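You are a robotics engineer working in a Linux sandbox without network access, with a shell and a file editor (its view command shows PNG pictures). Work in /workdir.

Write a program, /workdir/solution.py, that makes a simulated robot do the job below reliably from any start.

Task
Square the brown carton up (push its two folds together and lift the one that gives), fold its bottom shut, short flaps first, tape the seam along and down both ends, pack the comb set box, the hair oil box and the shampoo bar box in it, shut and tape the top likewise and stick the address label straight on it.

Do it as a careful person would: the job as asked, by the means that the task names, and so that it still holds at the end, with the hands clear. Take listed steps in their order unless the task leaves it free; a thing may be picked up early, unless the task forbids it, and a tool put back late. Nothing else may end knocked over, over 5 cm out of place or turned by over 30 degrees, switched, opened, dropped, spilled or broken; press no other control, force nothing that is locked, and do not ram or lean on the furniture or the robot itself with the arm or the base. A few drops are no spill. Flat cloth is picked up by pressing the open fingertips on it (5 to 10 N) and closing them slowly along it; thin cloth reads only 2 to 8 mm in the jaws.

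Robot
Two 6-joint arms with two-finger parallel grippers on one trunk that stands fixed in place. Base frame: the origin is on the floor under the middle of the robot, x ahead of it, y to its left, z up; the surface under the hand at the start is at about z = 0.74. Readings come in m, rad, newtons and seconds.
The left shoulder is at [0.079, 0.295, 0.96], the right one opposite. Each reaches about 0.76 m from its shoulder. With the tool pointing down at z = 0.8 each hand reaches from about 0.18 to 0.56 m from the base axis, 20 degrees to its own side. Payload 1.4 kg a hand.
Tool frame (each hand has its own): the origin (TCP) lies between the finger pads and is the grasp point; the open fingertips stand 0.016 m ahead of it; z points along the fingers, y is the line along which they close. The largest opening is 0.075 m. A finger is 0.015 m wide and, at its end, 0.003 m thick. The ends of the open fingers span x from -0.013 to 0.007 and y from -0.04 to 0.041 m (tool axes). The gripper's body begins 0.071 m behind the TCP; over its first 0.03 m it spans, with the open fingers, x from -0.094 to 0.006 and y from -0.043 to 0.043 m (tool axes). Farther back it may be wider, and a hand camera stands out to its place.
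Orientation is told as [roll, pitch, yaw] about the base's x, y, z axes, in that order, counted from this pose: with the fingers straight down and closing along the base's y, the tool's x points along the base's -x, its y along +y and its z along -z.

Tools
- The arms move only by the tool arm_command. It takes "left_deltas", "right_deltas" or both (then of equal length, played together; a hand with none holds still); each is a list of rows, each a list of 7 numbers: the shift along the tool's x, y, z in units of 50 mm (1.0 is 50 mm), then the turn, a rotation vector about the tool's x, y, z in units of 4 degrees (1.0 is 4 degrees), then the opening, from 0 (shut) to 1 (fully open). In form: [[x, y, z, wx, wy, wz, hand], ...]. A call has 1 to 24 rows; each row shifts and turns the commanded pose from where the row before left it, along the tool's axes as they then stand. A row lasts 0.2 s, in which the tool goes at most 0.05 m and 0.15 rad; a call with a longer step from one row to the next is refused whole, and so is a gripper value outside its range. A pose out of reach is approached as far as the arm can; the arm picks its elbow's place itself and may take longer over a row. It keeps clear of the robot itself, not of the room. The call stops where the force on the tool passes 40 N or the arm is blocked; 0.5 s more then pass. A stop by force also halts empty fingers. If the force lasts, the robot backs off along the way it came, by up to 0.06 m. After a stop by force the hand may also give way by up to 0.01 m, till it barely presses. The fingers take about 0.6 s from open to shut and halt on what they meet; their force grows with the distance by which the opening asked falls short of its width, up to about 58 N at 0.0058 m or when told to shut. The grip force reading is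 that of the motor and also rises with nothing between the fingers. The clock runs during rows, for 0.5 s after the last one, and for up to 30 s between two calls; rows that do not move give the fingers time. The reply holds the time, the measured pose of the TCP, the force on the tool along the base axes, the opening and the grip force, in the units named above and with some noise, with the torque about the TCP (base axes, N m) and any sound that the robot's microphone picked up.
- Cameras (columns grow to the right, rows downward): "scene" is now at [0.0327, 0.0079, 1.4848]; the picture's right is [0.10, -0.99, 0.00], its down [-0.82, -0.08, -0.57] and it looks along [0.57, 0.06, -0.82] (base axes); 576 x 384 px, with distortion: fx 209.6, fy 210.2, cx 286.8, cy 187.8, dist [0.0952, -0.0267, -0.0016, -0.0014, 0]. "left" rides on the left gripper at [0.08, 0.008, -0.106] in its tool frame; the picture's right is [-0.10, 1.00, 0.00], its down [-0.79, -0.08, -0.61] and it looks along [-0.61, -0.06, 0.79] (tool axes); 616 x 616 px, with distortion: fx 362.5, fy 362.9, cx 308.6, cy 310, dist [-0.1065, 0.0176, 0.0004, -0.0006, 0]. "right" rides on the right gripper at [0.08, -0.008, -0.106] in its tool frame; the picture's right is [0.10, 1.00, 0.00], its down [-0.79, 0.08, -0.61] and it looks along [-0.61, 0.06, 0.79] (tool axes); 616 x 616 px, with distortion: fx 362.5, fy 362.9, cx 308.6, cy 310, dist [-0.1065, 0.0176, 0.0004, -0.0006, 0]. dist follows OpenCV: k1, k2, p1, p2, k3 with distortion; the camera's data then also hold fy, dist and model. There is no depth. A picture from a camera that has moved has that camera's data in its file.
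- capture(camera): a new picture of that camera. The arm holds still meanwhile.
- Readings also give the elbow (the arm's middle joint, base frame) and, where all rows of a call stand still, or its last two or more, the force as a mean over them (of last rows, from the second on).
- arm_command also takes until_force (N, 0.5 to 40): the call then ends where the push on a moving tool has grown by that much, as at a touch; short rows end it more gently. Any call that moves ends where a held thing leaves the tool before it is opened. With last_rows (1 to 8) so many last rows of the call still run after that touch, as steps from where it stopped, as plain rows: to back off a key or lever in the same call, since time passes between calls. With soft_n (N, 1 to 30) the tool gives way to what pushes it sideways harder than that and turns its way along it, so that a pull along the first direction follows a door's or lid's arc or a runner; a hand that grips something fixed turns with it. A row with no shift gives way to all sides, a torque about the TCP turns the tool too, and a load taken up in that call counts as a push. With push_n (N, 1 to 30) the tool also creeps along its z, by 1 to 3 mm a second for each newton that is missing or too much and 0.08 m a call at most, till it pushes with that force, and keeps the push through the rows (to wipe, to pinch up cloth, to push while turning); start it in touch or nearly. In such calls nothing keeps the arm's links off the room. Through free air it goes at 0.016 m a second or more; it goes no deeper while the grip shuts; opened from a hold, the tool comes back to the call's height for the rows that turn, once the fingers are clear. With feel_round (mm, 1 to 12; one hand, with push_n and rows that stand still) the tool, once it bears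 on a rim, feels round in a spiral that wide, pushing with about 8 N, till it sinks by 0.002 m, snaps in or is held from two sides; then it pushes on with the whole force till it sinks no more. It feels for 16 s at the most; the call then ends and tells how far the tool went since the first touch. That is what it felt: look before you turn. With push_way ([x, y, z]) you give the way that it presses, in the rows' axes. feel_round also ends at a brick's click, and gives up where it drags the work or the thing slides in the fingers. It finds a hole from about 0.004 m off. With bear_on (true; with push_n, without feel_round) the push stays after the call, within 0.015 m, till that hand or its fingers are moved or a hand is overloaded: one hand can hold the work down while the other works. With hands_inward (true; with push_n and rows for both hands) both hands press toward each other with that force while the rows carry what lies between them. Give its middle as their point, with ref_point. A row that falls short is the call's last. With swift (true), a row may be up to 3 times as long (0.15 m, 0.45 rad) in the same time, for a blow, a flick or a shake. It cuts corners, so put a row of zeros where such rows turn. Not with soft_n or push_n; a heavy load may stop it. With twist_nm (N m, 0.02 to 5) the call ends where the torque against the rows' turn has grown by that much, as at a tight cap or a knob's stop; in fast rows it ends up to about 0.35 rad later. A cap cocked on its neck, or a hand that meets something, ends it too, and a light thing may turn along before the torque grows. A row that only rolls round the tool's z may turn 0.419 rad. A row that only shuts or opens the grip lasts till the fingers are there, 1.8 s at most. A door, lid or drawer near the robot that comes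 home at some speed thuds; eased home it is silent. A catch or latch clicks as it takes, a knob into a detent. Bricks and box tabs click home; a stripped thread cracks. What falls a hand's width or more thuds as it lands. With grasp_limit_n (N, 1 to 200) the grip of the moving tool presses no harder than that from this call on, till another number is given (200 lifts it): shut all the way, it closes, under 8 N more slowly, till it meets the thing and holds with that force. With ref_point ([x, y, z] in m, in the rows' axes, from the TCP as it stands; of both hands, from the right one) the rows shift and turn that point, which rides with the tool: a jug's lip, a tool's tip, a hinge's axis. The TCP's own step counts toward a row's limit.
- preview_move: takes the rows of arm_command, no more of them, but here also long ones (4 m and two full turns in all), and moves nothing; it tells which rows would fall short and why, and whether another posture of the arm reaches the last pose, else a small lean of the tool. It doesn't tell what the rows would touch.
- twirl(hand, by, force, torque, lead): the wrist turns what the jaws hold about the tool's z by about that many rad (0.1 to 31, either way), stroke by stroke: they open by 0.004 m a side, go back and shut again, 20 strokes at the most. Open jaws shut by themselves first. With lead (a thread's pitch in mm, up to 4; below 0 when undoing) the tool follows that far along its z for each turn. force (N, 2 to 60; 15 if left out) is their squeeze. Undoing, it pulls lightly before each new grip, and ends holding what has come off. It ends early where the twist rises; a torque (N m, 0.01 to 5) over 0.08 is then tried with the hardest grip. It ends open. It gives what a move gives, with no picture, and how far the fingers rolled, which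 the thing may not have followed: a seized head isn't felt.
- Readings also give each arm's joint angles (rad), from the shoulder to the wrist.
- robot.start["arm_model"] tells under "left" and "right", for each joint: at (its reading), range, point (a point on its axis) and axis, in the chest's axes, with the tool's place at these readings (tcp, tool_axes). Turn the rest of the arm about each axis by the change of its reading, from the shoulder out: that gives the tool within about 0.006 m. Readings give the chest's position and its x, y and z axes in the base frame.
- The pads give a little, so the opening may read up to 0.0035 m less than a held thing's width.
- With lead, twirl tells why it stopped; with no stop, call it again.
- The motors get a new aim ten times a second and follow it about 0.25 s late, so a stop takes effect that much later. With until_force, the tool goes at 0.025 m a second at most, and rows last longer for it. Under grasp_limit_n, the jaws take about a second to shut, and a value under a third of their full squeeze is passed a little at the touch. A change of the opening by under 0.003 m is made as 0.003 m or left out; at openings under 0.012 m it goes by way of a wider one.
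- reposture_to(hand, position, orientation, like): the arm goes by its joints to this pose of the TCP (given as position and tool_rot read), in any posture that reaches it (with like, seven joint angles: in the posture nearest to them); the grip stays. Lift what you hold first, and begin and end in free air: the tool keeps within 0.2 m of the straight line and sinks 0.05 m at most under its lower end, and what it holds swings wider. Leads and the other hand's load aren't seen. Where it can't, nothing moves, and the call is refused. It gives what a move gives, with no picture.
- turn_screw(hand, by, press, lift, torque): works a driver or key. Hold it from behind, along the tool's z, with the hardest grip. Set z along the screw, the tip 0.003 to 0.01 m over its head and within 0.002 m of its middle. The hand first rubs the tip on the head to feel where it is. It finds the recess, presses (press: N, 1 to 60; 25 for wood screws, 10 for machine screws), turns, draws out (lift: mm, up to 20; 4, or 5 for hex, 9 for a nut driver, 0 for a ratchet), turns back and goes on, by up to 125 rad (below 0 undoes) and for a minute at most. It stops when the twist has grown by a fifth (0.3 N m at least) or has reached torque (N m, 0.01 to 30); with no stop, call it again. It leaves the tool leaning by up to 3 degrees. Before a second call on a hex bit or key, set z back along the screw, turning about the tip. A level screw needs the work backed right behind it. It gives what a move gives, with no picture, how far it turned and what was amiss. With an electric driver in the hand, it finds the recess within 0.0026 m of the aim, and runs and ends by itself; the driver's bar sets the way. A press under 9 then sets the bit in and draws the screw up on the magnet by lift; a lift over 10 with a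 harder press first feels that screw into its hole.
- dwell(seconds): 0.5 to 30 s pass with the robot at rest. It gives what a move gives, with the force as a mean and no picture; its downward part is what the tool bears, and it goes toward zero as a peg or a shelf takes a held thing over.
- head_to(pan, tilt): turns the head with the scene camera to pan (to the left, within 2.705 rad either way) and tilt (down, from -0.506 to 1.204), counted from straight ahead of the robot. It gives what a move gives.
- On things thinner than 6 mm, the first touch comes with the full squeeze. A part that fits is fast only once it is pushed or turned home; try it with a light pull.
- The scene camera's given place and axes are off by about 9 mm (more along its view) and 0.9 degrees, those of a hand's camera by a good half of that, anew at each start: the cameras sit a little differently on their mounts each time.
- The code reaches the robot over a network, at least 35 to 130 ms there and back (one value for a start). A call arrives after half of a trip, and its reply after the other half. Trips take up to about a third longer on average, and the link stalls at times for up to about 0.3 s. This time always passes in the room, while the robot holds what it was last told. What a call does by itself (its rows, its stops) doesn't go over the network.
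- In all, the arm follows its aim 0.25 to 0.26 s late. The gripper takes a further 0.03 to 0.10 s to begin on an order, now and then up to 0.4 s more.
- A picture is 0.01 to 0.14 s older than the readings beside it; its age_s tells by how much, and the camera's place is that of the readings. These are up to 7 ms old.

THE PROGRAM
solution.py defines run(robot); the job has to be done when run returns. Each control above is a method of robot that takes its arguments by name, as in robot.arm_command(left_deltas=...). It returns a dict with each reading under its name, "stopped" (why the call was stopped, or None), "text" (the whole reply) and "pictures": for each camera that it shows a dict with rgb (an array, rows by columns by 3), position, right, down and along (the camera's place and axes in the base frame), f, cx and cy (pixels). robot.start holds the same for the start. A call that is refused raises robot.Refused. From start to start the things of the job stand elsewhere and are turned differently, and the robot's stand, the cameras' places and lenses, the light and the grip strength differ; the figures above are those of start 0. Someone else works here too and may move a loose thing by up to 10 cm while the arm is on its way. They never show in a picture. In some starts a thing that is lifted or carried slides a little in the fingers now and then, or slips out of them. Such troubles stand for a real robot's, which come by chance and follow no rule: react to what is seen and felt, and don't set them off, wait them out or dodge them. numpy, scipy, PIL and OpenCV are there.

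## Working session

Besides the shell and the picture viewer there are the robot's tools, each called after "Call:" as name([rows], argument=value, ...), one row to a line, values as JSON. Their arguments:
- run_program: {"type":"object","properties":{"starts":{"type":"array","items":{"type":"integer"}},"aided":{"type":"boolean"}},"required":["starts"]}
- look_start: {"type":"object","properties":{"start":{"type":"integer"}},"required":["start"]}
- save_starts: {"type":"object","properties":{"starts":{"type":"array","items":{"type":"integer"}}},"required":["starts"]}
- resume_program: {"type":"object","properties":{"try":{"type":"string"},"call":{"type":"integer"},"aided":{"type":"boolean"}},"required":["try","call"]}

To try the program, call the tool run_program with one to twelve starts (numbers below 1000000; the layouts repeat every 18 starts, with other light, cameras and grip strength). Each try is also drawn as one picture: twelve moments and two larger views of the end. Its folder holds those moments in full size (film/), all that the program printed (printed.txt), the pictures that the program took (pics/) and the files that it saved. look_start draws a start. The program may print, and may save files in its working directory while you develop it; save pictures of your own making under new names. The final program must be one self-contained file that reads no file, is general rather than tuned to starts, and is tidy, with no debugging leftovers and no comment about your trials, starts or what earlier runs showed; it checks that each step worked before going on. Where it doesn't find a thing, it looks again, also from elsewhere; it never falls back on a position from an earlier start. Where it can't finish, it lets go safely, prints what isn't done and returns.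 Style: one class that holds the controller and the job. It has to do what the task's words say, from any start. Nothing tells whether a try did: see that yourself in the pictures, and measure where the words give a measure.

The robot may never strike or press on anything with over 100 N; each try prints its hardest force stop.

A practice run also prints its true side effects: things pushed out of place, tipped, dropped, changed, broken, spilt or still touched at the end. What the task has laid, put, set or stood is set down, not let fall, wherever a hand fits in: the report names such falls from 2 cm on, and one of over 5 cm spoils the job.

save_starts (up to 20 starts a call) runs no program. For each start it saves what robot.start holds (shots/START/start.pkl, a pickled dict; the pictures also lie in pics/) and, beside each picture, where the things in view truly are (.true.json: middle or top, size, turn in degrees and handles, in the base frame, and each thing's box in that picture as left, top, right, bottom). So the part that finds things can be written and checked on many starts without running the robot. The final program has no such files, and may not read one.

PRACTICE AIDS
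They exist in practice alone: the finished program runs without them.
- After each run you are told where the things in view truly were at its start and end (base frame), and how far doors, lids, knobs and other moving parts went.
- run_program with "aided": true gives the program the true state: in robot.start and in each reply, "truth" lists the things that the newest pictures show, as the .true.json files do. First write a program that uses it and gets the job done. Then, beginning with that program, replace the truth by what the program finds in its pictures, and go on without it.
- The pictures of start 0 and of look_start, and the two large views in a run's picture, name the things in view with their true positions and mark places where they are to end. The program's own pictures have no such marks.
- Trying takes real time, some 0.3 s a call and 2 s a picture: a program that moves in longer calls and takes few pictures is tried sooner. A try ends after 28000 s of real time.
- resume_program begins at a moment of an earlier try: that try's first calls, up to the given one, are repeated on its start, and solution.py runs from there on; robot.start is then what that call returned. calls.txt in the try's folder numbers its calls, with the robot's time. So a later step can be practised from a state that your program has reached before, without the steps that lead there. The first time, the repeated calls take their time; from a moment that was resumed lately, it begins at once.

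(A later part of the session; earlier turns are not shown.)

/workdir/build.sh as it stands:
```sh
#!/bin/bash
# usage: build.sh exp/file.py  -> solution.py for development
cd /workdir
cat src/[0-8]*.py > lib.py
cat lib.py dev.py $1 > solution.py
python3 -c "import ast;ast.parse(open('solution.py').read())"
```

```bash
cd /workdir; ls; wc -l src/* dev.py exp/*
```

```text
b.sh
build.sh
dev.py
exp
lib.py
p.sh
pics
runs
shots
solution.py
src
start0
tmp
v.sh
  104 src/00_head.py
  202 src/10_motion.py
  126 src/20_calib.py
  116 dev.py
   25 exp/e1.py
   26 exp/e2.py
   23 exp/e3.py
   23 exp/e4.py
   16 exp/e5.py
   18 exp/e6.py
   21 exp/e7.py
   17 exp/e7b.py
   19 exp/e8.py
   15 exp/e9.py
   15 exp/g1.py
   18 exp/g2.py
   16 exp/g3.py
   13 exp/p1.py
   38 exp/p2.py
   24 exp/s1.py
   21 exp/s2.py
    9 exp/s3.py
  905 total
```

```bash
cd /workdir; cat src/00_head.py src/10_motion.py
```

```text
"""Square up, fold, tape, pack and label a brown carton with two arms."""
import itertools

import numpy as np
import cv2
from scipy.sparse import coo_matrix
from scipy.sparse.csgraph import connected_components
from scipy.spatial.transform import Rotation

HANDS = ("left", "right")
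SIDE = {"left": 1.0, "right": -1.0}
TOOL_DOWN = np.diag([-1.0, 1.0, -1.0])
X, Y, Z = np.eye(3)
JOINT_LOW = np.array([-2.583, -1.536, 0.035, -1.536, 0.035, -2.059])
JOINT_HIGH = np.array([3.019, 2.059, 3.054, 1.536, 3.107, 2.059])
FULL_OPENING = 0.075
TIP = np.array([-0.002, 0.0, 0.016])
JOINT_FLEX = np.array([0, 0.0012, 0, 0.0075, 0.016, 0.016])
JOINT_STIFFNESS = np.array([80.0, 80.0, 80.0, 10.0, 10.0, 10.0])
JOINT_FRICTION = np.array([0.004, 0.010, 0.010, 0.007, 0.007, 0.006])

# Balls (x, y, z, radius) that fill the arm: a finger, from its pad; the hand, in the tool's frame; the wrist motor.
FINGER_BALLS = np.array([(-.002, .003, .011, .005), (-.008, .007, -.008, .008), (-.030, .007, -.016, .007),
                         (-.008, .012, -.032, .012), (-.055, .012, -.038, .011), (-.008, .017, -.058, .016),
                         (-.045, .017, -.060, .018), (-.084, .019, -.062, .017)])
HAND_BALLS = np.array([(-.070, 0, -.100, .030), (-.020, 0, -.100, .030), (-.044, 0, -.125, .036),
                       (-.044, 0, -.170, .034), (.035, 0, -.122, .012), (.083, 0, -.118, .021)])
WRIST_BALLS = np.array([(.040, -.005, .030), (.075, -.010, .028), (.050, .045, .032)])
TRUNK = ((-.07, 0, .43), (.46, .86, .866))


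def unit(v):
    v = np.asarray(v, float)
    return v / np.linalg.norm(v)


def rot(axis, degrees):
    return Rotation.from_rotvec(unit(axis) * np.radians(degrees)).as_matrix()


def pose(position=(0, 0, 0), rotation=np.eye(3)):
    frame = np.eye(4)
    frame[:3, :3] = rotation
    frame[:3, 3] = position
    return frame


def inverse(frame):
    return pose(-frame[:3, :3].T @ frame[:3, 3], frame[:3, :3].T)


def apply(frame, points):
    return np.asarray(points, float) @ frame[:3, :3].T + frame[:3, 3]


def shifted(frame, shift):
    return pose(frame[:3, 3] + np.asarray(shift, float), frame[:3, :3])


def turn_between(a, b):
    """Rotation vector, in the axes of frame a, that turns it into frame b."""
    return Rotation.from_matrix(a[:3, :3].T @ b[:3, :3]).as_rotvec()


def blend(a, b, t):
    turn = Rotation.from_rotvec(turn_between(a, b) * t).as_matrix()
    return pose(a[:3, 3] + t * (b[:3, 3] - a[:3, 3]), a[:3, :3] @ turn)


def tool_axes(fingers, camera_side):
    """Tool rotation with z along `fingers` and x (the camera's side) towards `camera_side`."""
    z = unit(fingers)
    x = unit(np.asarray(camera_side, float) - z * np.dot(z, camera_side))
    return np.column_stack([x, np.cross(z, x), z])


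def down(yaw=0.0, lean=0.0):
    """Fingers down, turned by yaw, their tips leaning away from the camera's side by lean (degrees)."""
    return rot(Z, yaw) @ rot(Y, -lean) @ TOOL_DOWN


def tip_at(point, rotation):
    """Tool pose that puts the fingertips at a point."""
    return pose(np.asarray(point, float) - rotation @ TIP, rotation)


def box_distance(points, frame, size):
    """Distance of points from a box around a frame's origin (negative inside)."""
    beyond = np.abs(apply(inverse(frame), points)) - np.asarray(size) / 2
    return np.linalg.norm(np.maximum(beyond, 0), axis=-1) + np.minimum(beyond.max(axis=-1), 0)


def newton_step(residuals, x, nudge=1e-4):
    """One Gauss-Newton step towards the least squares of a function."""
    here = residuals(x)
    slopes = np.column_stack([(residuals(x + nudge * e) - here) / nudge for e in np.eye(len(x))])
    return -np.linalg.solve(slopes.T @ slopes, slopes.T @ here)


class Failed(Exception):
    """A step of the job could not be done."""


class CartonPacker:
    def __init__(self, robot):
        self.robot = robot
        self.state = robot.start
        self.chest = np.array(self.state["chest position"], float)
        self.command = {h: self.reading(h) for h in HANDS}
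        self.aim = dict(self.command)
        self.opening = {h: self.width(h) for h in HANDS}
        self.push = {h: np.zeros(3) for h in HANDS}
        self.errors = {"left": np.zeros(15), "right": np.zeros(15), "scene": np.zeros(6)}
        self.mount = {h: inverse(self.command[h]) @ self.given_frame(self.state["pictures"][h]) for h in HANDS}
        self.drag = {h: np.zeros(6) for h in HANDS}
        self.working_point = {h: TIP for h in HANDS}
        self.load = {h: (0.0, TIP) for h in HANDS}

    # ------------------------------------------------------------------ kinematics

    def reading(self, hand):
        turn = Rotation.from_euler("xyz", self.state[hand + "_tool_rot"]).as_matrix()
        return pose(self.state[hand + "_position"], turn @ TOOL_DOWN)

    def force(self, hand):
        return np.array(self.state[hand + "_contact_force"], float)

    def width(self, hand):
        return self.state[hand + "_gripper_width"]

    def links(self, hand, q):
        """Tool pose for joint angles, with a point and the axis of every joint."""
        side = SIDE[hand]
        offsets = ((0.06, 0.3 * side, 0), (0.02, 0, 0), (0, 0, 0.264), (-0.06, 0, 0.245), (0, 0, -0.074), (0, 0, 0))
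        local_axes = (-side * Z, Y, Y, Y, side * X, side * Z)
        point, turn, points, axes = self.chest, np.eye(3), [], []
        for offset, axis, angle in zip(offsets, local_axes, q - (0, 0, 0, np.pi, np.pi / 2, 0)):
            point = point + turn @ offset
            points.append(point)
            axes.append(turn @ axis)
            turn = turn @ cv2.Rodrigues(axis * angle)[0]
        turn = turn @ TOOL_DOWN
        return pose(point + turn @ (0.044, 0, 0.1663), turn), np.array(points), np.array(axes)

    def joints_for(self, hand, frame):
        """Joint angles for a tool pose and their least distance from a limit (negative: out of reach)."""
        side = SIDE[hand]
        wrist = apply(frame, (-0.044, 0, -0.1663)) - self.chest - (0.06, 0.3 * side, 0)
        azimuth = np.arctan2(wrist[1], wrist[0])
        c, s = np.cos(azimuth), np.sin(azimuth)
        m = np.array([[c, s, 0], [-s, c, 0], [0, 0, 1]]) @ frame[:3, :3] @ TOOL_DOWN
        pitch = np.pi + np.arctan2(m[0, 2], m[2, 2])
        if pitch > 1.7 * np.pi:
            pitch -= 2 * np.pi
        sway = -np.arcsin(np.clip(m[1, 2], -1, 1))
        roll = np.arctan2(m[1, 0], m[1, 1])
        out = np.hypot(wrist[0], wrist[1]) - 0.02 - 0.074 * np.sin(pitch)
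        up = wrist[2] - 0.074 * np.cos(pitch)
        upper, fore = 0.264, np.hypot(0.245, 0.06)
        cosine = (out ** 2 + up ** 2 - upper ** 2 - fore ** 2) / (2 * upper * fore)
        bend = np.arccos(np.clip(cosine, -1, 1))
        shoulder = np.arctan2(out, up) - np.arctan2(fore * np.sin(bend), upper + fore * np.cos(bend))
        elbow = bend + np.arctan2(0.06, 0.245)
        q = np.array([-side * azimuth, shoulder, elbow, pitch - shoulder - elbow, np.pi / 2 + side * sway, side * roll])
        margin = min(np.min(q - JOINT_LOW), np.min(JOINT_HIGH - q), 4 * (0.985 - cosine))
        return q, margin

    def torques(self, hand, q, *loads):
        """Joint torques from forces, each given with its point of attack in the tool's frame."""
        frame, points, axes = self.links(hand, q)
        return np.sum(axes * sum(np.cross(apply(frame, at) - points, force) for force, at in loads), axis=1)

    def sag(self, hand, q):
        """How far the weight of the hand and its load bends each joint beyond its reading."""
        weight, centre = self.load[hand]
        return JOINT_FLEX * self.torques(hand, q, (-11.0 * Z, (-0.04, 0, -0.13)), (-weight * Z, centre))

    def true_pose(self, hand, q, errors=None):
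        errors = self.errors[hand] if errors is None else errors
        return shifted(self.links(hand, q + errors[:6] + self.sag(hand, q))[0], errors[6:9])

    def motor_angles(self, hand, frame):
        """Joint readings at which the tool truly has this pose."""
        q = self.joints_for(hand, shifted(frame, -self.errors[hand][6:9]))[0]
        return q - self.errors[hand][:6] - self.sag(hand, q)

    def tool(self, hand):
        return self.true_pose(hand, self.joints_for(hand, self.reading(hand))[0])

    def reach(self, hand, frames):
        """The least margin to the joints' limits over these tool poses."""
        worst = np.inf
        for frame in frames:
            q, margin = self.joints_for(hand, shifted(frame, -self.errors[hand][6:9]))
            q = q - self.errors[hand][:6]
            worst = min(worst, margin, np.min(q - JOINT_LOW), np.min(JOINT_HIGH - q))
        return worst

    def balls(self, hand, frame, opening):
        """Centres and radii of balls that fill an arm, from the fingertips to the upper arm."""
        q = self.joints_for(hand, frame)[0]
        _, points, axes = self.links(hand, q)
        finger = FINGER_BALLS + (0, opening / 2, 0, 0)
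        on_tool = np.vstack([finger, finger * (1, -1, 1, 1), HAND_BALLS])
        shoulder, elbow, fore, wrist = points[1:5]
        motor = wrist + np.outer(WRIST_BALLS[:, 0], SIDE[hand] * axes[4]) + np.outer(WRIST_BALLS[:, 1], unit(fore - wrist))
        arm = np.vstack([np.linspace(fore, elbow, 6), np.linspace(elbow, shoulder, 6)[1:4]])
        radii = np.r_[on_tool[:, 3], WRIST_BALLS[:, 2], .042, .032, .03, .032, .04, .045, .04, .04, .04]
        return np.vstack([apply(frame, on_tool[:, :3]), motor, arm]), radii

    def body_gap(self, hand, centres, radii):
        """Clearance of an arm's balls from the trunk, the head's column and the arm's own foot."""
        centres, radii = centres[:26], radii[:26]
        column = np.hypot(centres[:, 0] + 0.04, centres[:, 1]) - 0.025
        from_foot = centres - (0.06, 0.3 * SIDE[hand], 0.965)
        foot = np.linalg.norm(np.c_[from_foot[:, :2], np.maximum(from_foot[:, 2], 0)], axis=1) - 0.055
        return np.min(np.minimum.reduce([box_distance(centres, pose(TRUNK[0]), TRUNK[1]), column, foot]) - radii)

    @staticmethod
    def gap_between(one, other):
        return np.min(np.linalg.norm(one[0][:, None] - other[0], axis=2) - one[1][:, None] - other[1])

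    # ------------------------------------------------------------------ motion

    def call(self, name, **arguments):
        reply = getattr(self.robot, name)(**arguments)
        if "time_s" in reply:
            self.state = reply
        return reply

    def move(self, left=None, right=None, speed=1.0, **options):
        """Lead the hands through waypoints.

        A waypoint is a tool pose, an opening (m), a force for the fingertips to exert (N), or a tuple of these.
        """
        paths = {h: p if isinstance(p, list) else [p] for h, p in zip(HANDS, (left, right)) if p is not None}
        rows = {h: [] for h in paths}
        at = {h: (self.opening[h], self.push[h], self.aim[h]) for h in paths}
        for i in range(max(map(len, paths.values()))):
            goals, count = {h: list(at[h]) for h in paths}, 1
            for h, path in paths.items():
                entry = path[min(i, len(path) - 1)]
                for part in entry if isinstance(entry, tuple) else (entry,):
                    goals[h][np.ndim(part)] = part
                size = max(np.linalg.norm(goals[h][2][:3, 3] - at[h][2][:3, 3]) / 0.035,
                           np.linalg.norm(turn_between(at[h][2], goals[h][2])) / 0.11)
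                size += np.linalg.norm(goals[h][1] - at[h][1]) / 6
                count = max(count, int(np.ceil(size / speed - 1e-6)))
            for h in paths:
                for t in np.arange(1, count + 1) / count:
                    rows[h].append((goals[h][0], at[h][1] + t * (goals[h][1] - at[h][1]), blend(at[h][2], goals[h][2], t)))
            at = goals
        return self.play(rows, **options)

    def play(self, rows, **options):
        """Send rows of (opening, force, pose); returns why the motion was stopped, or None."""
        for first in range(0, len(next(iter(rows.values()))), 24):
            deltas = {}
            for h, listed in rows.items():
                deltas[h + "_deltas"] = []
                before = self.motor_angles(h, self.aim[h])
                for self.opening[h], self.push[h], self.aim[h] in listed[first:first + 24]:
                    q = self.motor_angles(h, self.aim[h])
                    self.drag[h] = np.clip(self.drag[h] + 2 * (q - before), -JOINT_FRICTION, JOINT_FRICTION)
                    deltas[h + "_deltas"].append(self.row(h, q))
                    before = q
            reply = self.call("arm_command", **deltas, **options)
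            stopped = reply["stopped"] or ("out of reach" if "out of reach" in reply["text"] else None)
            if stopped:
                for h in rows:
                    self.command[h], self.aim[h] = self.reading(h), self.tool(h)
                    self.drag[h], self.push[h] = np.zeros(6), np.zeros(3)
                return stopped
        return None

    def row(self, hand, q):
        """The row that commands these joint readings, with allowance for friction and for the force to exert."""
        weight, centre = self.load[hand]
        torques = self.torques(hand, q, (self.push[hand], self.working_point[hand]), (weight * Z, centre))
        q = q + self.drag[hand] + torques / JOINT_STIFFNESS
        frame = self.links(hand, np.clip(q, JOINT_LOW + 0.002, JOINT_HIGH - 0.002))[0]
        shift = apply(inverse(self.command[hand]), frame[:3, 3])
        turn = turn_between(self.command[hand], frame)
        part = 1 / max(1.0, np.linalg.norm(shift) / 0.049, np.linalg.norm(turn) / 0.148)
        self.command[hand] = blend(self.command[hand], frame, part)
        opening = np.clip(self.opening[hand] / FULL_OPENING, 0, 1)
        return [float(v) for v in (*(part * shift / 0.05), *(part * np.degrees(turn) / 4), opening)]

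    def miss(self, hand):
        """Where the working point is, counted from where it is meant to be."""
        return apply(self.tool(hand), self.working_point[hand]) - apply(self.aim[hand], self.working_point[hand])

    def settle(self, *hands, tolerance=0.0012):
        """In free air, take up what the joints' friction has left of the last motion."""
        for _ in range(4):
            off = [h for h in hands if np.linalg.norm(self.miss(h)) > tolerance]
            if not off:
                return
            deltas = {}
            for h in off:
                wanted = self.motor_angles(h, self.aim[h])
                lag = wanted - self.joints_for(h, self.reading(h))[0]
                self.drag[h] = np.clip(self.drag[h] + lag, -JOINT_FRICTION - 0.03, JOINT_FRICTION + 0.03)
                deltas[h + "_deltas"] = [self.row(h, wanted)]
            self.call("arm_command", **deltas)
```

```bash
cd /workdir; cat src/20_calib.py dev.py; cat b.sh; cat exp/s3.py
```

```text
    # ------------------------------------------------------------------ cameras

    @staticmethod
    def given_frame(picture):
        u, _, v = np.linalg.svd(np.column_stack([picture["right"], picture["down"], picture["along"]]))
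        return pose(picture["position"], u @ v)

    def look(self, camera):
        return self.as_view(camera, self.call("capture", camera=camera)["pictures"][camera])

    def as_view(self, camera, picture):
        view = {"camera": camera, "rgb": np.asarray(picture["rgb"], np.uint8), "given": self.given_frame(picture),
                "dist": np.array(picture.get("dist", np.zeros(5)), float),
                "lens": np.array([[picture["f"], 0, picture["cx"]], [0, picture.get("fy", picture["f"]), picture["cy"]], [0, 0, 1]])}
        if camera in HANDS:
            view["q"] = self.joints_for(camera, view["given"] @ inverse(self.mount[camera]))[0]
        view["frame"] = self.camera_frame(view, self.errors[camera])
        return view

    def camera_frame(self, view, errors):
        camera = view["camera"]
        base = self.true_pose(camera, view["q"], errors) @ self.mount[camera] if camera in HANDS else view["given"]
        return base @ pose(errors[-6:-3], cv2.Rodrigues(errors[-3:])[0])

    @staticmethod
    def project(view, points):
        """Pixels of points; NaN for those behind or far beside the camera."""
        local = apply(inverse(view["frame"]), points)
        with np.errstate(divide="ignore", invalid="ignore"):
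            x, y = local[..., 0] / local[..., 2], local[..., 1] / local[..., 2]
            r2 = np.where((local[..., 2] > 0.01) & (x * x + y * y < 3.2), x * x + y * y, np.nan)
        k1, k2, p1, p2, k3 = view["dist"]
        radial = 1 + r2 * (k1 + r2 * (k2 + r2 * k3))
        bent = np.stack([x * radial + 2 * p1 * x * y + p2 * (r2 + 2 * x * x), y * radial + p1 * (r2 + 2 * y * y) + 2 * p2 * x * y], -1)
        return bent * np.diag(view["lens"])[:2] + view["lens"][:2, 2]

    @staticmethod
    def sight_lines(view, pixels):
        """Unit directions of pixels, in the camera's axes."""
        pixels = np.asarray(pixels, float).reshape(-1, 1, 2)
        flat = cv2.undistortPointsIter(pixels, view["lens"], view["dist"], None, None, (3, 30, 1e-9))[:, 0]
        lines = np.column_stack([flat, np.ones(len(flat))])
        return lines / np.linalg.norm(lines, axis=1, keepdims=True)

    def on_level(self, view, pixels, height):
        """Where pixels lie if they show things at this height."""
        lines = self.sight_lines(view, pixels) @ view["frame"][:3, :3].T
        return view["frame"][:3, 3] + lines * ((height - view["frame"][2, 3]) / np.minimum(lines[:, 2:], -1e-3))

    # ------------------------------------------------------------------ self-calibration

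    def tracks(self, views):
        """Features seen in three or more views: for each sighting its view, its feature and its sight line."""
        sift, equalise, lines, codes = cv2.SIFT_create(2000, contrastThreshold=0.015), cv2.createCLAHE(3, (6, 6)), [], []
        for view in views:
            zoom = 2 if view["camera"] == "scene" else 1
            grey = equalise.apply(cv2.cvtColor(view["rgb"], cv2.COLOR_RGB2GRAY))
            keys, code = sift.detectAndCompute(cv2.resize(grey, None, fx=zoom, fy=zoom, interpolation=cv2.INTER_CUBIC), None)
            lines.append(self.sight_lines(view, (np.array([k.pt for k in keys]) + 0.25) / zoom - 0.5))
            codes.append(np.sqrt(code / code.sum(1, keepdims=True)))
        first, links = np.cumsum([0] + [len(c) for c in codes]), [np.zeros((0, 2), int)]
        for i, j in itertools.combinations(range(len(views)), 2):
            likeness = codes[i] @ codes[j].T
            rows, best = np.arange(len(likeness)), likeness.argmax(1)
            mutual, top = likeness.argmax(0)[best] == rows, likeness[rows, best]
            likeness[rows, best] = 0
            moved = np.linalg.norm(lines[i] - lines[j][best], axis=1) > 0.012
            rows = rows[mutual & moved & (1 - top < 0.64 * (1 - likeness.max(1)))]
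            if len(rows) < 12:
                continue
            a, b = lines[i][rows], lines[j][best[rows]]
            inliers = cv2.findEssentialMat(a[:, :2] / a[:, 2:], b[:, :2] / b[:, 2:], np.eye(3), cv2.RANSAC, 0.999, 0.003)[1]
            if inliers is not None and inliers.sum() >= 12:
                rows = rows[inliers[:, 0] > 0]
                links.append(np.column_stack([first[i] + rows, first[j] + best[rows]]))
        links = np.vstack(links)
        feature = connected_components(coo_matrix((np.ones(len(links)), links.T), (first[-1],) * 2), directed=False)[1]
        seen_in = np.repeat(np.arange(len(views)), np.diff(first))
        counts = np.zeros((feature.max() + 1, len(views)), int)
        np.add.at(counts, (feature, seen_in), 1)
        keep = ((counts.max(1) == 1) & (counts.sum(1) >= 3))[feature]
        return seen_in[keep], np.unique(feature[keep], return_inverse=True)[1], np.vstack(lines)[keep]

    def calibrate(self, views):
        """Find the offsets of joints, arm bases and cameras that make all views agree.

        Returns how many sightings of each camera do agree in the end.
        """
        seen_in, feature, lines = self.tracks(views)
        gather = coo_matrix((np.ones(len(feature)), (feature, np.arange(len(feature))))).tocsr()
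        arm_spread = [0.01, 0.012, 0.015, 0.04, 0.03, 0.04] + [0.015] * 3 + [0.004, 0.004, 0.008] + [0.006] * 3
        spread = np.array(arm_spread * 2 + [0.007, 0.007, 0.012] + [0.01] * 3)
        usual = {h: pose((0.38, 0.17 * SIDE[h], 0.85), down()) for h in HANDS}
        usual_q = {h: self.joints_for(h, usual[h])[0] for h in HANDS}

        def split(x):
            return dict(zip(HANDS + ("scene",), np.split(x * spread, [15, 30])))

        def misses(x, weights):
            frames = np.array([self.camera_frame(v, split(x)[v["camera"]]) for v in views])[seen_in]
            origins, along = frames[:, :3, 3], np.einsum("nij,nj->ni", frames[:, :3, :3], lines)
            across = (np.eye(3) - along[:, :, None] * along[:, None]) * weights[:, None, None] ** 2
            sums = (gather @ across.reshape(-1, 9)).reshape(-1, 3, 3) + 1e-12 * np.eye(3)
            points = np.linalg.solve(sums, (gather @ np.einsum("nij,nj->ni", across, origins))[..., None])[..., 0]
            ranges = np.linalg.norm(points[feature] - origins, axis=1)
            return (points[feature] - origins) / ranges[:, None] - along, ranges

        def residuals(x, trust, ranges):
            drift = [self.true_pose(h, usual_q[h], split(x)[h])[:3, 3] - usual[h][:3, 3] for h in HANDS]
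            angles = misses(x, trust / ranges)[0] * trust[:, None]
            return np.concatenate([angles.ravel() / 0.004, x, np.ravel(drift) / 0.005])

        x, trust, ranges = np.zeros(36), np.ones(len(lines)), np.ones(len(lines))
        for scale in (0.06, 0.03, 0.015, 0.008, 0.005, 0.003, 0.003):
            for _ in range(3):
                angles, ranges = misses(x, trust / ranges)
                trust = 1 / (1 + np.sum(angles ** 2, 1) / scale ** 2) * np.where(ranges > 0.12, 1, 1e-3)
            x = x + newton_step(lambda y: residuals(y, trust, ranges), x)
        self.errors = split(x)
        for view in views:
            view["frame"] = self.camera_frame(view, self.errors[view["camera"]])
        for h in HANDS:
            self.aim[h] = self.true_pose(h, self.joints_for(h, self.command[h])[0] - self.drag[h])
        cameras = np.array([v["camera"] for v in views])[seen_in]
        return {c: int(np.sum((trust > 0.5) & (cameras == c))) for c in self.errors}

# development wrapper: logging, resume state
import pickle, time, os, sys
np.set_printoptions(precision=4, suppress=True, linewidth=200)
class Dev(CartonPacker):
    verbose=True
    def __init__(s, robot):
        s.n=0; s.log=[]
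        if 'RESUME' in globals():
            s.robot=robot; s.state=robot.start
            run_,name=RESUME.split(); s.restore(f'/workdir/runs/{run_}/mark_{name}.pkl')
            if type(robot).__name__=='Fake': robot.st=dict(s.state)
        else: super().__init__(robot)
    def call(s,name,**k):
        t=time.time()
        r=super().call(name,**k); s.n+=1
        s.log.append((s.n,name,k,{a:b for a,b in r.items() if a not in('pictures',)},{h:s.aim[h].copy() for h in HANDS}))
        if 'truth' in r and r['truth']: s.truth={x['name']:x for x in r['truth']}
        if s.verbose and name=='arm_command':
            for h in HANDS:
                if h+'_deltas' in k:
                    T=s.tool(h)
                    print(f"#{s.n} {h[0]} t={r['time_s']} aim",s.aim[h][:3,3].round(3),'err',((T[:3,3]-s.aim[h][:3,3])*1000).round(1),np.degrees(T[:3,:3]@turn_between(s.aim[h],T)).round(1),'F',r[h+'_contact_force'],'w',r[h+'_gripper_width'],r[h+'_grasp_force'],(r['stopped'] or '')[:75])
            for l in r['text'].split('\n'):
                if not any(l.startswith(p) for p in('time_s','left_','right_','chest','head pan','left joints allow','right joints allow','stopped in','stops so far')): print('   TEXT',l)
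        return r
    def play(s,rows,**o):
        for h,l in rows.items():
            m=[s.joints_for(h,f)[1] for _,_,f in l]
            if min(m)<0:
                i=int(np.argmin(m)); print('!!! UNREACHABLE',h,'row',i,'of',len(m),round(min(m),3),l[i][2][:3,3],s.joints_for(h,l[i][2])[0].round(2))
                if getattr(s,'strict',True): raise Failed('unreachable')
        if type(s.robot).__name__=='Fake':
            worst={}
            for i in range(len(next(iter(rows.values())))):
                B={h:s.balls(h,*((rows[h][i][2],rows[h][i][0]) if h in rows else (s.aim[h],s.opening[h]))) for h in HANDS}
                g={'arms':(s.gap_between(B['left'],B['right'])-.012,0)}
                for h in rows:
                    g[h+' body']=(s.body_gap(h,*B[h])-.012,0)
                    for n,(F,size) in getattr(s,'obstacles',{}).items():
                        d=box_distance(B[h][0],F,size)-B[h][1]
                        if n=='table': d[[0,8]]=1
                        g[h+' '+n]=(d.min(),int(d.argmin()))
                for k,v in g.items():
                    if v[0]<worst.get(k,(0,))[0]: worst[k]=(round(float(v[0]),3),v[1],i)
            if worst:
                import traceback
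                print('!!! TIGHT exp line',[f.lineno-EXP0 for f in traceback.extract_stack() if f.name=='experiment'],worst)
        r=super().play(rows,**o)
        if r: print(f'#{s.n} STOPPED',r[:100],[l[:170] for l in s.state['text'].split('\n') if 'out of reach' in l])
        return r
    def cap(s,c):
        r=s.call('capture',camera=c); return r['pictures'][c]
    def tell(s,*names,cam='scene'):
        if cam: s.cap(cam)
        out=[]
        for n,t in getattr(s,'truth',{}).items():
            if 'now' in t: out.append(f"{''.join(w[0] for w in n.split()[2:4])}={t['now']:.1f}")
            elif n=='brown carton' or any(k in n for k in names): out.append(f"{n} {t.get('centre')} yaw {t.get('yaw')} tilt {t.get('tilt')}")
        print(f'   #{s.n} TRUTH',' '.join(sorted(out)))
    def mark(s,name):
        d={k:v for k,v in s.__dict__.items() if k not in('robot','log','verbose')}; d['state']={k:v for k,v in s.state.items() if k!='pictures'}
        pickle.dump(d,open(f'mark_{name}.pkl','wb')); print(f'=== MARK {name} at call {s.n}')
    def restore(s,path):
        s.working_point={h:TIP for h in HANDS}; s.load={h:(0.,TIP) for h in HANDS}
        s.__dict__.update(pickle.load(open(path,'rb')))
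    def done(s):
        pickle.dump(s.log,open('log.pkl','wb'))
def run(robot):
    c=Dev(robot)
    try: experiment(c)
    finally: c.done()
def begin(c,n=0):
    c.errors=pickle.load(open(f'/workdir/tmp/err_{n}.pkl','rb'))
    for h in HANDS: c.aim[h]=c.tool(h)
def finger(point,R,y=0.0):
    return pose(np.asarray(point,float)-R@(TIP+(0,y,0)),R)
def angles(c,cam='scene',allof=False):
    if cam: c.cap(cam)
    t=c.truth; w=[v['now'] if 'back' not in n else 180-v['now'] for n,v in t.items() if n.endswith('wall')]
    s=' '.join(sorted(f"{''.join(w[0] for w in n.split()[2:4])}={v['now']:.0f}" for n,v in t.items() if n.endswith('flap') and (allof or abs(v['now'])>.5)))
    b=t.get('brown carton',{})
    return f"W={w[0] if w else -1:.1f} {s} C={b.get('centre')} {b.get('yaw')}/{b.get('tilt')}"
ROLLER=np.array([.142,-.053,.029])
def gun_pose(point,travel,up,phi):
    """gun frame with the roller's centre at point, on a surface with this outward normal"""
    n=-unit(up); t=unit(travel); z=np.cross(t,n)
    R=np.column_stack([n,-t,z])@rot(Z,-phi)
    return pose(np.asarray(point,float)-R@ROLLER,R)
def route(c,h,goal,n=None):
    a=c.motor_angles(h,c.aim[h]);b=c.motor_angles(h,goal)
    n=n or max(2,int(np.abs(a-b).max()/.1)+1)
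    return [c.true_pose(h,a+(b-a)*t) for t in np.arange(1,n)/n]+[goal]

def felt(c,h):
    """force that the working point exerts, from the springs' deflection"""
    q=c.joints_for(h,c.reading(h))[0];qc=c.joints_for(h,c.command[h])[0]
    tau=(qc-q)*JOINT_STIFFNESS-c.torques(h,q,(c.load[h][0]*Z,c.load[h][1]))
    J=np.column_stack([c.torques(h,q,(e,c.working_point[h])) for e in np.eye(3)]);w=1/(JOINT_FRICTION*JOINT_STIFFNESS)
    f=np.linalg.lstsq(J*w[:,None],tau*w,rcond=None)[0]
    return f.round(1),(tau-J@f).round(2)
def front(c):
    """frame C of the lying carton from the truth"""
    c.cap('scene');b=c.truth['brown carton'];return pose((*b['centre'][:2],.74),rot(Z,b['yaw']+90))
def both(f): return {h:f(SIDE[h]) for h in HANDS}

def obstacles(c,n=0):
    import glob,json
    T={t['name']:t for f in glob.glob(f'/workdir/shots/{n}/pics/*.true.json') for t in json.load(open(f))['things']}
    T.setdefault('red tape gun',dict(centre=[.483,-.404,.77],yaw=2))
    def fr(k): return pose(T[k]['centre'],rot(Z,T[k]['yaw']))
    c.obstacles={k.split()[0]:(fr(k),T[k]['size']) for k in('comb set box','hair oil box','shampoo bar box','label feeder')}
    G=fr('red tape gun');G[2,3]=.74
    c.obstacles.update(roll=(G@pose((.038,.008,.027)),(.1,.1,.054)),head=(G@pose((.12,-.04,.027)),(.07,.05,.054)),handle=(G@pose((-.09,-.018,.023)),(.125,.021,.046)),table=(pose((0,0,.64)),(4,4,.2)),wall=(pose((0,.57,1)),(4,.2,2)))
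    b=T['brown carton'];c.obstacles['leaflet']=(pose((*b['centre'][:2],.74),rot(Z,b['yaw']+90))@pose((.35,-.19,.12)),(.12,.4,.24))
import inspect
EXP0=inspect.currentframe().f_lineno
#!/bin/bash
# build + dry run
cd /workdir; ./build.sh $1 && OMP_NUM_THREADS=1 python3 tmp/fake.py ${2:-0} 2>&1 | grep -E "!!!|Error|line " | cut -c1-200 | head -${3:-12}; echo built
RESUME='034_start0 lifted'
def experiment(c):
    c.verbose=False;obstacles(c)
    M=pose((.474,-.056,.918),rot(Z,4))
    def grip(M,out=0.,f=0.):
        return dict(left=(M@tip_at((0,.123+out,0.0),rot(Y,-62)@down(-90,62)),-f*M[:3,1],.07),right=(M@tip_at((0,-.123-out,0),rot(X,55)@down(0,20)),f*M[:3,1],0.))
    def rep(): print(angles(c),*[f"{h[0]} {(c.miss(h)*1e3).round(0)} {c.force(h)} {c.state[h+'_torque']}" for h in HANDS])
    for a in(4,8,16,24,32):
        c.move(**grip(shifted(M,(-a/600,0,0))@pose((0,0,0),rot(Y,a)),0,7),speed=.3);rep()
```

```bash
cd /workdir; cat exp/e7.py exp/e7b.py exp/s1.py exp/s2.py; ls runs; cat runs/036_start0/printed.txt | head -30; ls runs/036_start0 runs/036_start0/film
```

```text
def experiment(c):
    begin(c); c.verbose=False
    C=pose((.486,-.035,.74),rot(Z,1)); Xc=C[:3,0]
    RL=tool_axes(rot(Z,-10)@rot(Y,48)@X,(0,1,0))
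    def L(x,z,y=-.02): return C@finger((x,y,z),RL)
    def R(y,z,out=35,x=-.03): return C@finger((x,y,z),rot(X,out)@down(0,25),-.0385)
    def show(tag=''):
        print(tag,'tips',apply(inverse(C)@c.tool('left'),TIP).round(4),apply(inverse(C)@c.tool('right'),TIP+(0,-.0385,0)).round(4),c.force('left'),c.force('right'),angles(c))
    c.move(right=[R(-.308,.12)])
    c.move(left=[(C@finger((-.12,.1,.2),down(-10,30)),0.),L(-.15,.08)])
    c.move(left=L(-.15,.009),right=R(-.308,.02));c.settle(*HANDS)
    c.move(left=L(-.131,.009),speed=.2);show('in');c.cap('left')
    c.move(left=(L(-.131,.005),-8*Z),right=R(-.308,.003),speed=.3);show('pin');c.cap('left')
    c.move(right=R(-.288,.003),speed=.2);show('touch')
    c.mark('pin')
    for a in (5,12,25,45,60,75,90):
        r=.16
        c.move(right=R(-.12-r*np.cos(np.radians(a)),r*np.sin(np.radians(a))),speed=.4);show(a)
        if a in(12,45,90):c.cap('left')
    c.cap('right')
    c.mark('sq')
RESUME='017_start0 pin'
def experiment(c):
    c.verbose=False
    C=pose((.489,-.035,.74),rot(Z,0)); Xc=C[:3,0]
    def R(y,z,out=25,x=-.042): return C@finger((x,y,z),rot(X,out)@down(0,30),-.0385)
    def show(tag=''):
        print(tag,'tips',apply(inverse(C)@c.tool('left'),TIP).round(4),apply(inverse(C)@c.tool('right'),TIP+(0,-.0385,0)).round(4),c.force('left'),c.force('right'),angles(c))
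    c.move(right=[R(-.29,.05),R(-.303,.04)])
    c.move(right=R(-.303,.004),speed=.3);show('down')
    c.move(right=R(-.284,.004),speed=.2);show('touch');c.cap('right')
    c.mark('pin')
    for a in (5,12,25,45,60,75,90):
        r=.157
        c.move(right=R(-.12-r*np.cos(np.radians(a)),r*np.sin(np.radians(a))),speed=.4);show(a)
        if a in(12,45,90):c.cap('left')
    c.cap('right')
    c.mark('sq')
RESUME='018_start0 sq'
def experiment(c):
    c.verbose=False;obstacles(c)
    C=pose((.489,-.035,.74),rot(Z,0))
    def R(a,r=.157,out=25,x=-.042): return C@finger((x,-.12-r*np.cos(np.radians(a)),r*np.sin(np.radians(a))),rot(X,out)@down(0,30),-.0385)
    def P(a,r=.145,off=.005): return C@tip_at(np.array([-.01,-.12,0])+rot(X,-a)@(0,-r,-off),rot(X,55)@down(0,20))
    def pin(x,y,z): return C@finger((x,y,z),tool_axes(rot(Z,-25)@rot(Y,48)@X,(0,1,0)))
    c.move(right=[R(100),R(110)],speed=.4);c.call('dwell',seconds=8)
    c.move(right=[R(90),R(70),R(50),R(40),shifted(R(40),(0,-.05,.05))],speed=.7)
    c.move(left=[(shifted(c.aim['left'],(-.01,0,.015)),0*Z),pin(-.16,.02,.03)],right=(shifted(P(45),(0,-.13,.06)),0.))
    C=front(c)
    c.move(left=[pin(-.11,.03,.015)])
    c.move(left=(pin(-.11,.03,.006),-7*Z),speed=.4);print(angles(c))
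    C=pose((.46,-.10,.74))
    c.move(left=pin(-.11,.03,.006),speed=.3);print(angles(c),felt(c,'left')[0],c.miss('left'))
    C=front(c)
    c.mark('dragged')
    c.move(right=[shifted(P(45),(0,-.05,0))],left=-9*Z)
    c.move(right=[P(a) for a in(45,60,75,90,105)],speed=.5);print(angles(c))
    c.move(right=[P(a) for a in(120,136)],speed=.5);print(angles(c))
    c.call('dwell',seconds=15);print(angles(c))
    c.move(right=[P(a) for a in(120,105,90,70)],speed=.5);print(angles(c))
    c.move(left=[(shifted(c.aim['left'],(-.01,0,.015)),0*Z),pin(-.17,.04,.05),pin(-.17,.2,.2)]);print(angles(c))
    c.mark('square')
RESUME='031_start0 square'
def experiment(c):
    c.verbose=False;obstacles(c)
    M=pose((.474,-.056,.828),rot(Z,4))
    def grip(M,out=0.,f=0.):
        yaw=np.degrees(np.arctan2(-M[0,1],M[1,1]))
        return dict(left=(M@tip_at((0,.123+out,0.0),rot(Y,-62)@down(-90,62)),-f*M[:3,1],.07),right=(tip_at(apply(M,(0,-.123-out,0)),rot(Z,yaw)@rot(X,55)@down(0,20)),f*M[:3,1],0.))
    def seq(L): return {h:[g[h] for g in L] for h in HANDS}
    g=grip(shifted(M,(0,0,.10)),.04)
    c.move(**{h:[(f,g[h][2]) for f in route(c,h,g[h][0])] for h in HANDS})
    c.move(**grip(M,.02));c.settle(*HANDS);c.cap('left');c.cap('right')
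    c.move(**grip(M),speed=.3);c.move(**grip(M,0,7));print(angles(c),c.miss('left'),c.miss('right'))
    L=[pose((.46,-.07,.92),rot(Z,8))]+[pose((.46-a/1500,-.09,.92),rot(Z,8+a/6)@rot(Y,a)) for a in(30,60,90)]
    c.move(**seq([grip(m,0,7) for m in L[:2]]),speed=.6);print(angles(c),c.miss('left'),c.miss('right'))
    c.move(**seq([grip(m,0,7) for m in L[2:]]),speed=.6);print(angles(c),c.miss('left'),c.miss('right'))
    M=shifted(L[-1],(0,0,.876-.92))
    print([c.reach(h,[grip(m)[h][0]]) for m in L+[M] for h in HANDS])
    c.move(**grip(M,0,7),speed=.4);print(angles(c),c.miss('left'),c.miss('right'))
    c.move(**seq([grip(M),grip(M,.03)]),speed=.5);print(angles(c))
    c.call('dwell',seconds=3);c.cap('left');c.cap('right');print(angles(c,allof=True))
    c.mark('up')
002_start0
003_start0
004_start0
005_start0
006_start0
007_start0
007_start1
007_start2
008_start0
009_start0
010_start0
011_start0
012_start0
013_start0
014_start0
015_start0
016_start0
017_start0
018_start0
019_start0
020_start0
021_start0
022_start0
023_start0
024_start0
025_start0
026_start0
027_start0
028_start0
029_start0
030_start0
031_start0
032_start0
033_start0
034_start0
035_start0
036_start0
W=86.0 bt=-1 lt=1 C=[0.455, -0.053, 0.829] -85.0/7 l [-3.  3. -9.] [-1.1  7.  -1.4] [0.14, 0.0, 0.12] r [0. 1. 1.] [-5.1 -4.3 -0.8] [0.03, -0.02, -0.03]
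W=55.4 bt=-1 ft=1 lt=1 C=[0.435, -0.037, 0.818] -74.0/26 l [-13. -12.  -6.] [-1.4  2.  -6.2] [0.11, -0.06, 0.02] r [-3. 11.  3.] [-6.  -1.6 -1.1] [-0.19, -0.07, -0.03]
W=52.4 bt=-1 ft=1 lt=1 C=[0.426, -0.034, 0.812] -73.0/27 l [-13. -20.   8.] [ 1.6  0.5 -4.2] [0.07, -0.06, 0.01] r [-7. 17.  7.] [-7.4  0.3 -0.6] [-0.09, -0.04, -0.02]
W=52.8 bt=-1 ft=1 lt=1 C=[0.428, -0.025, 0.792] -78.0/25 l [ -9. -21.  17.] [ 0.9  0.4 -2.5] [0.02, -0.08, 0.01] r [-5. 18.  9.] [ 1.1 -1.8 -0.4] [0.1, -0.06, 0.03]
W=53.8 bt=-1 ft=1 lt=1 C=[0.421, -0.024, 0.791] -80.0/24 l [ -8. -20.  17.] [-1.5  0.3 -1.9] [0.08, -0.04, 0.03] r [-4. 18. 10.] [-0.7 -0.5  0. ] [-0.04, 0.01, 0.03]
runs/036_start0:
calls.txt
film
film.png
log.pkl
pics
printed.txt
solution.py

runs/036_start0/film:
00_88s.png
01_90s.png
02_90s.png
03_91s.png
04_91s.png
05_93s.png
06_93s.png
07_95s.png
08_95s.png
09_96s.png
10_96s.png
11_96s.png
```

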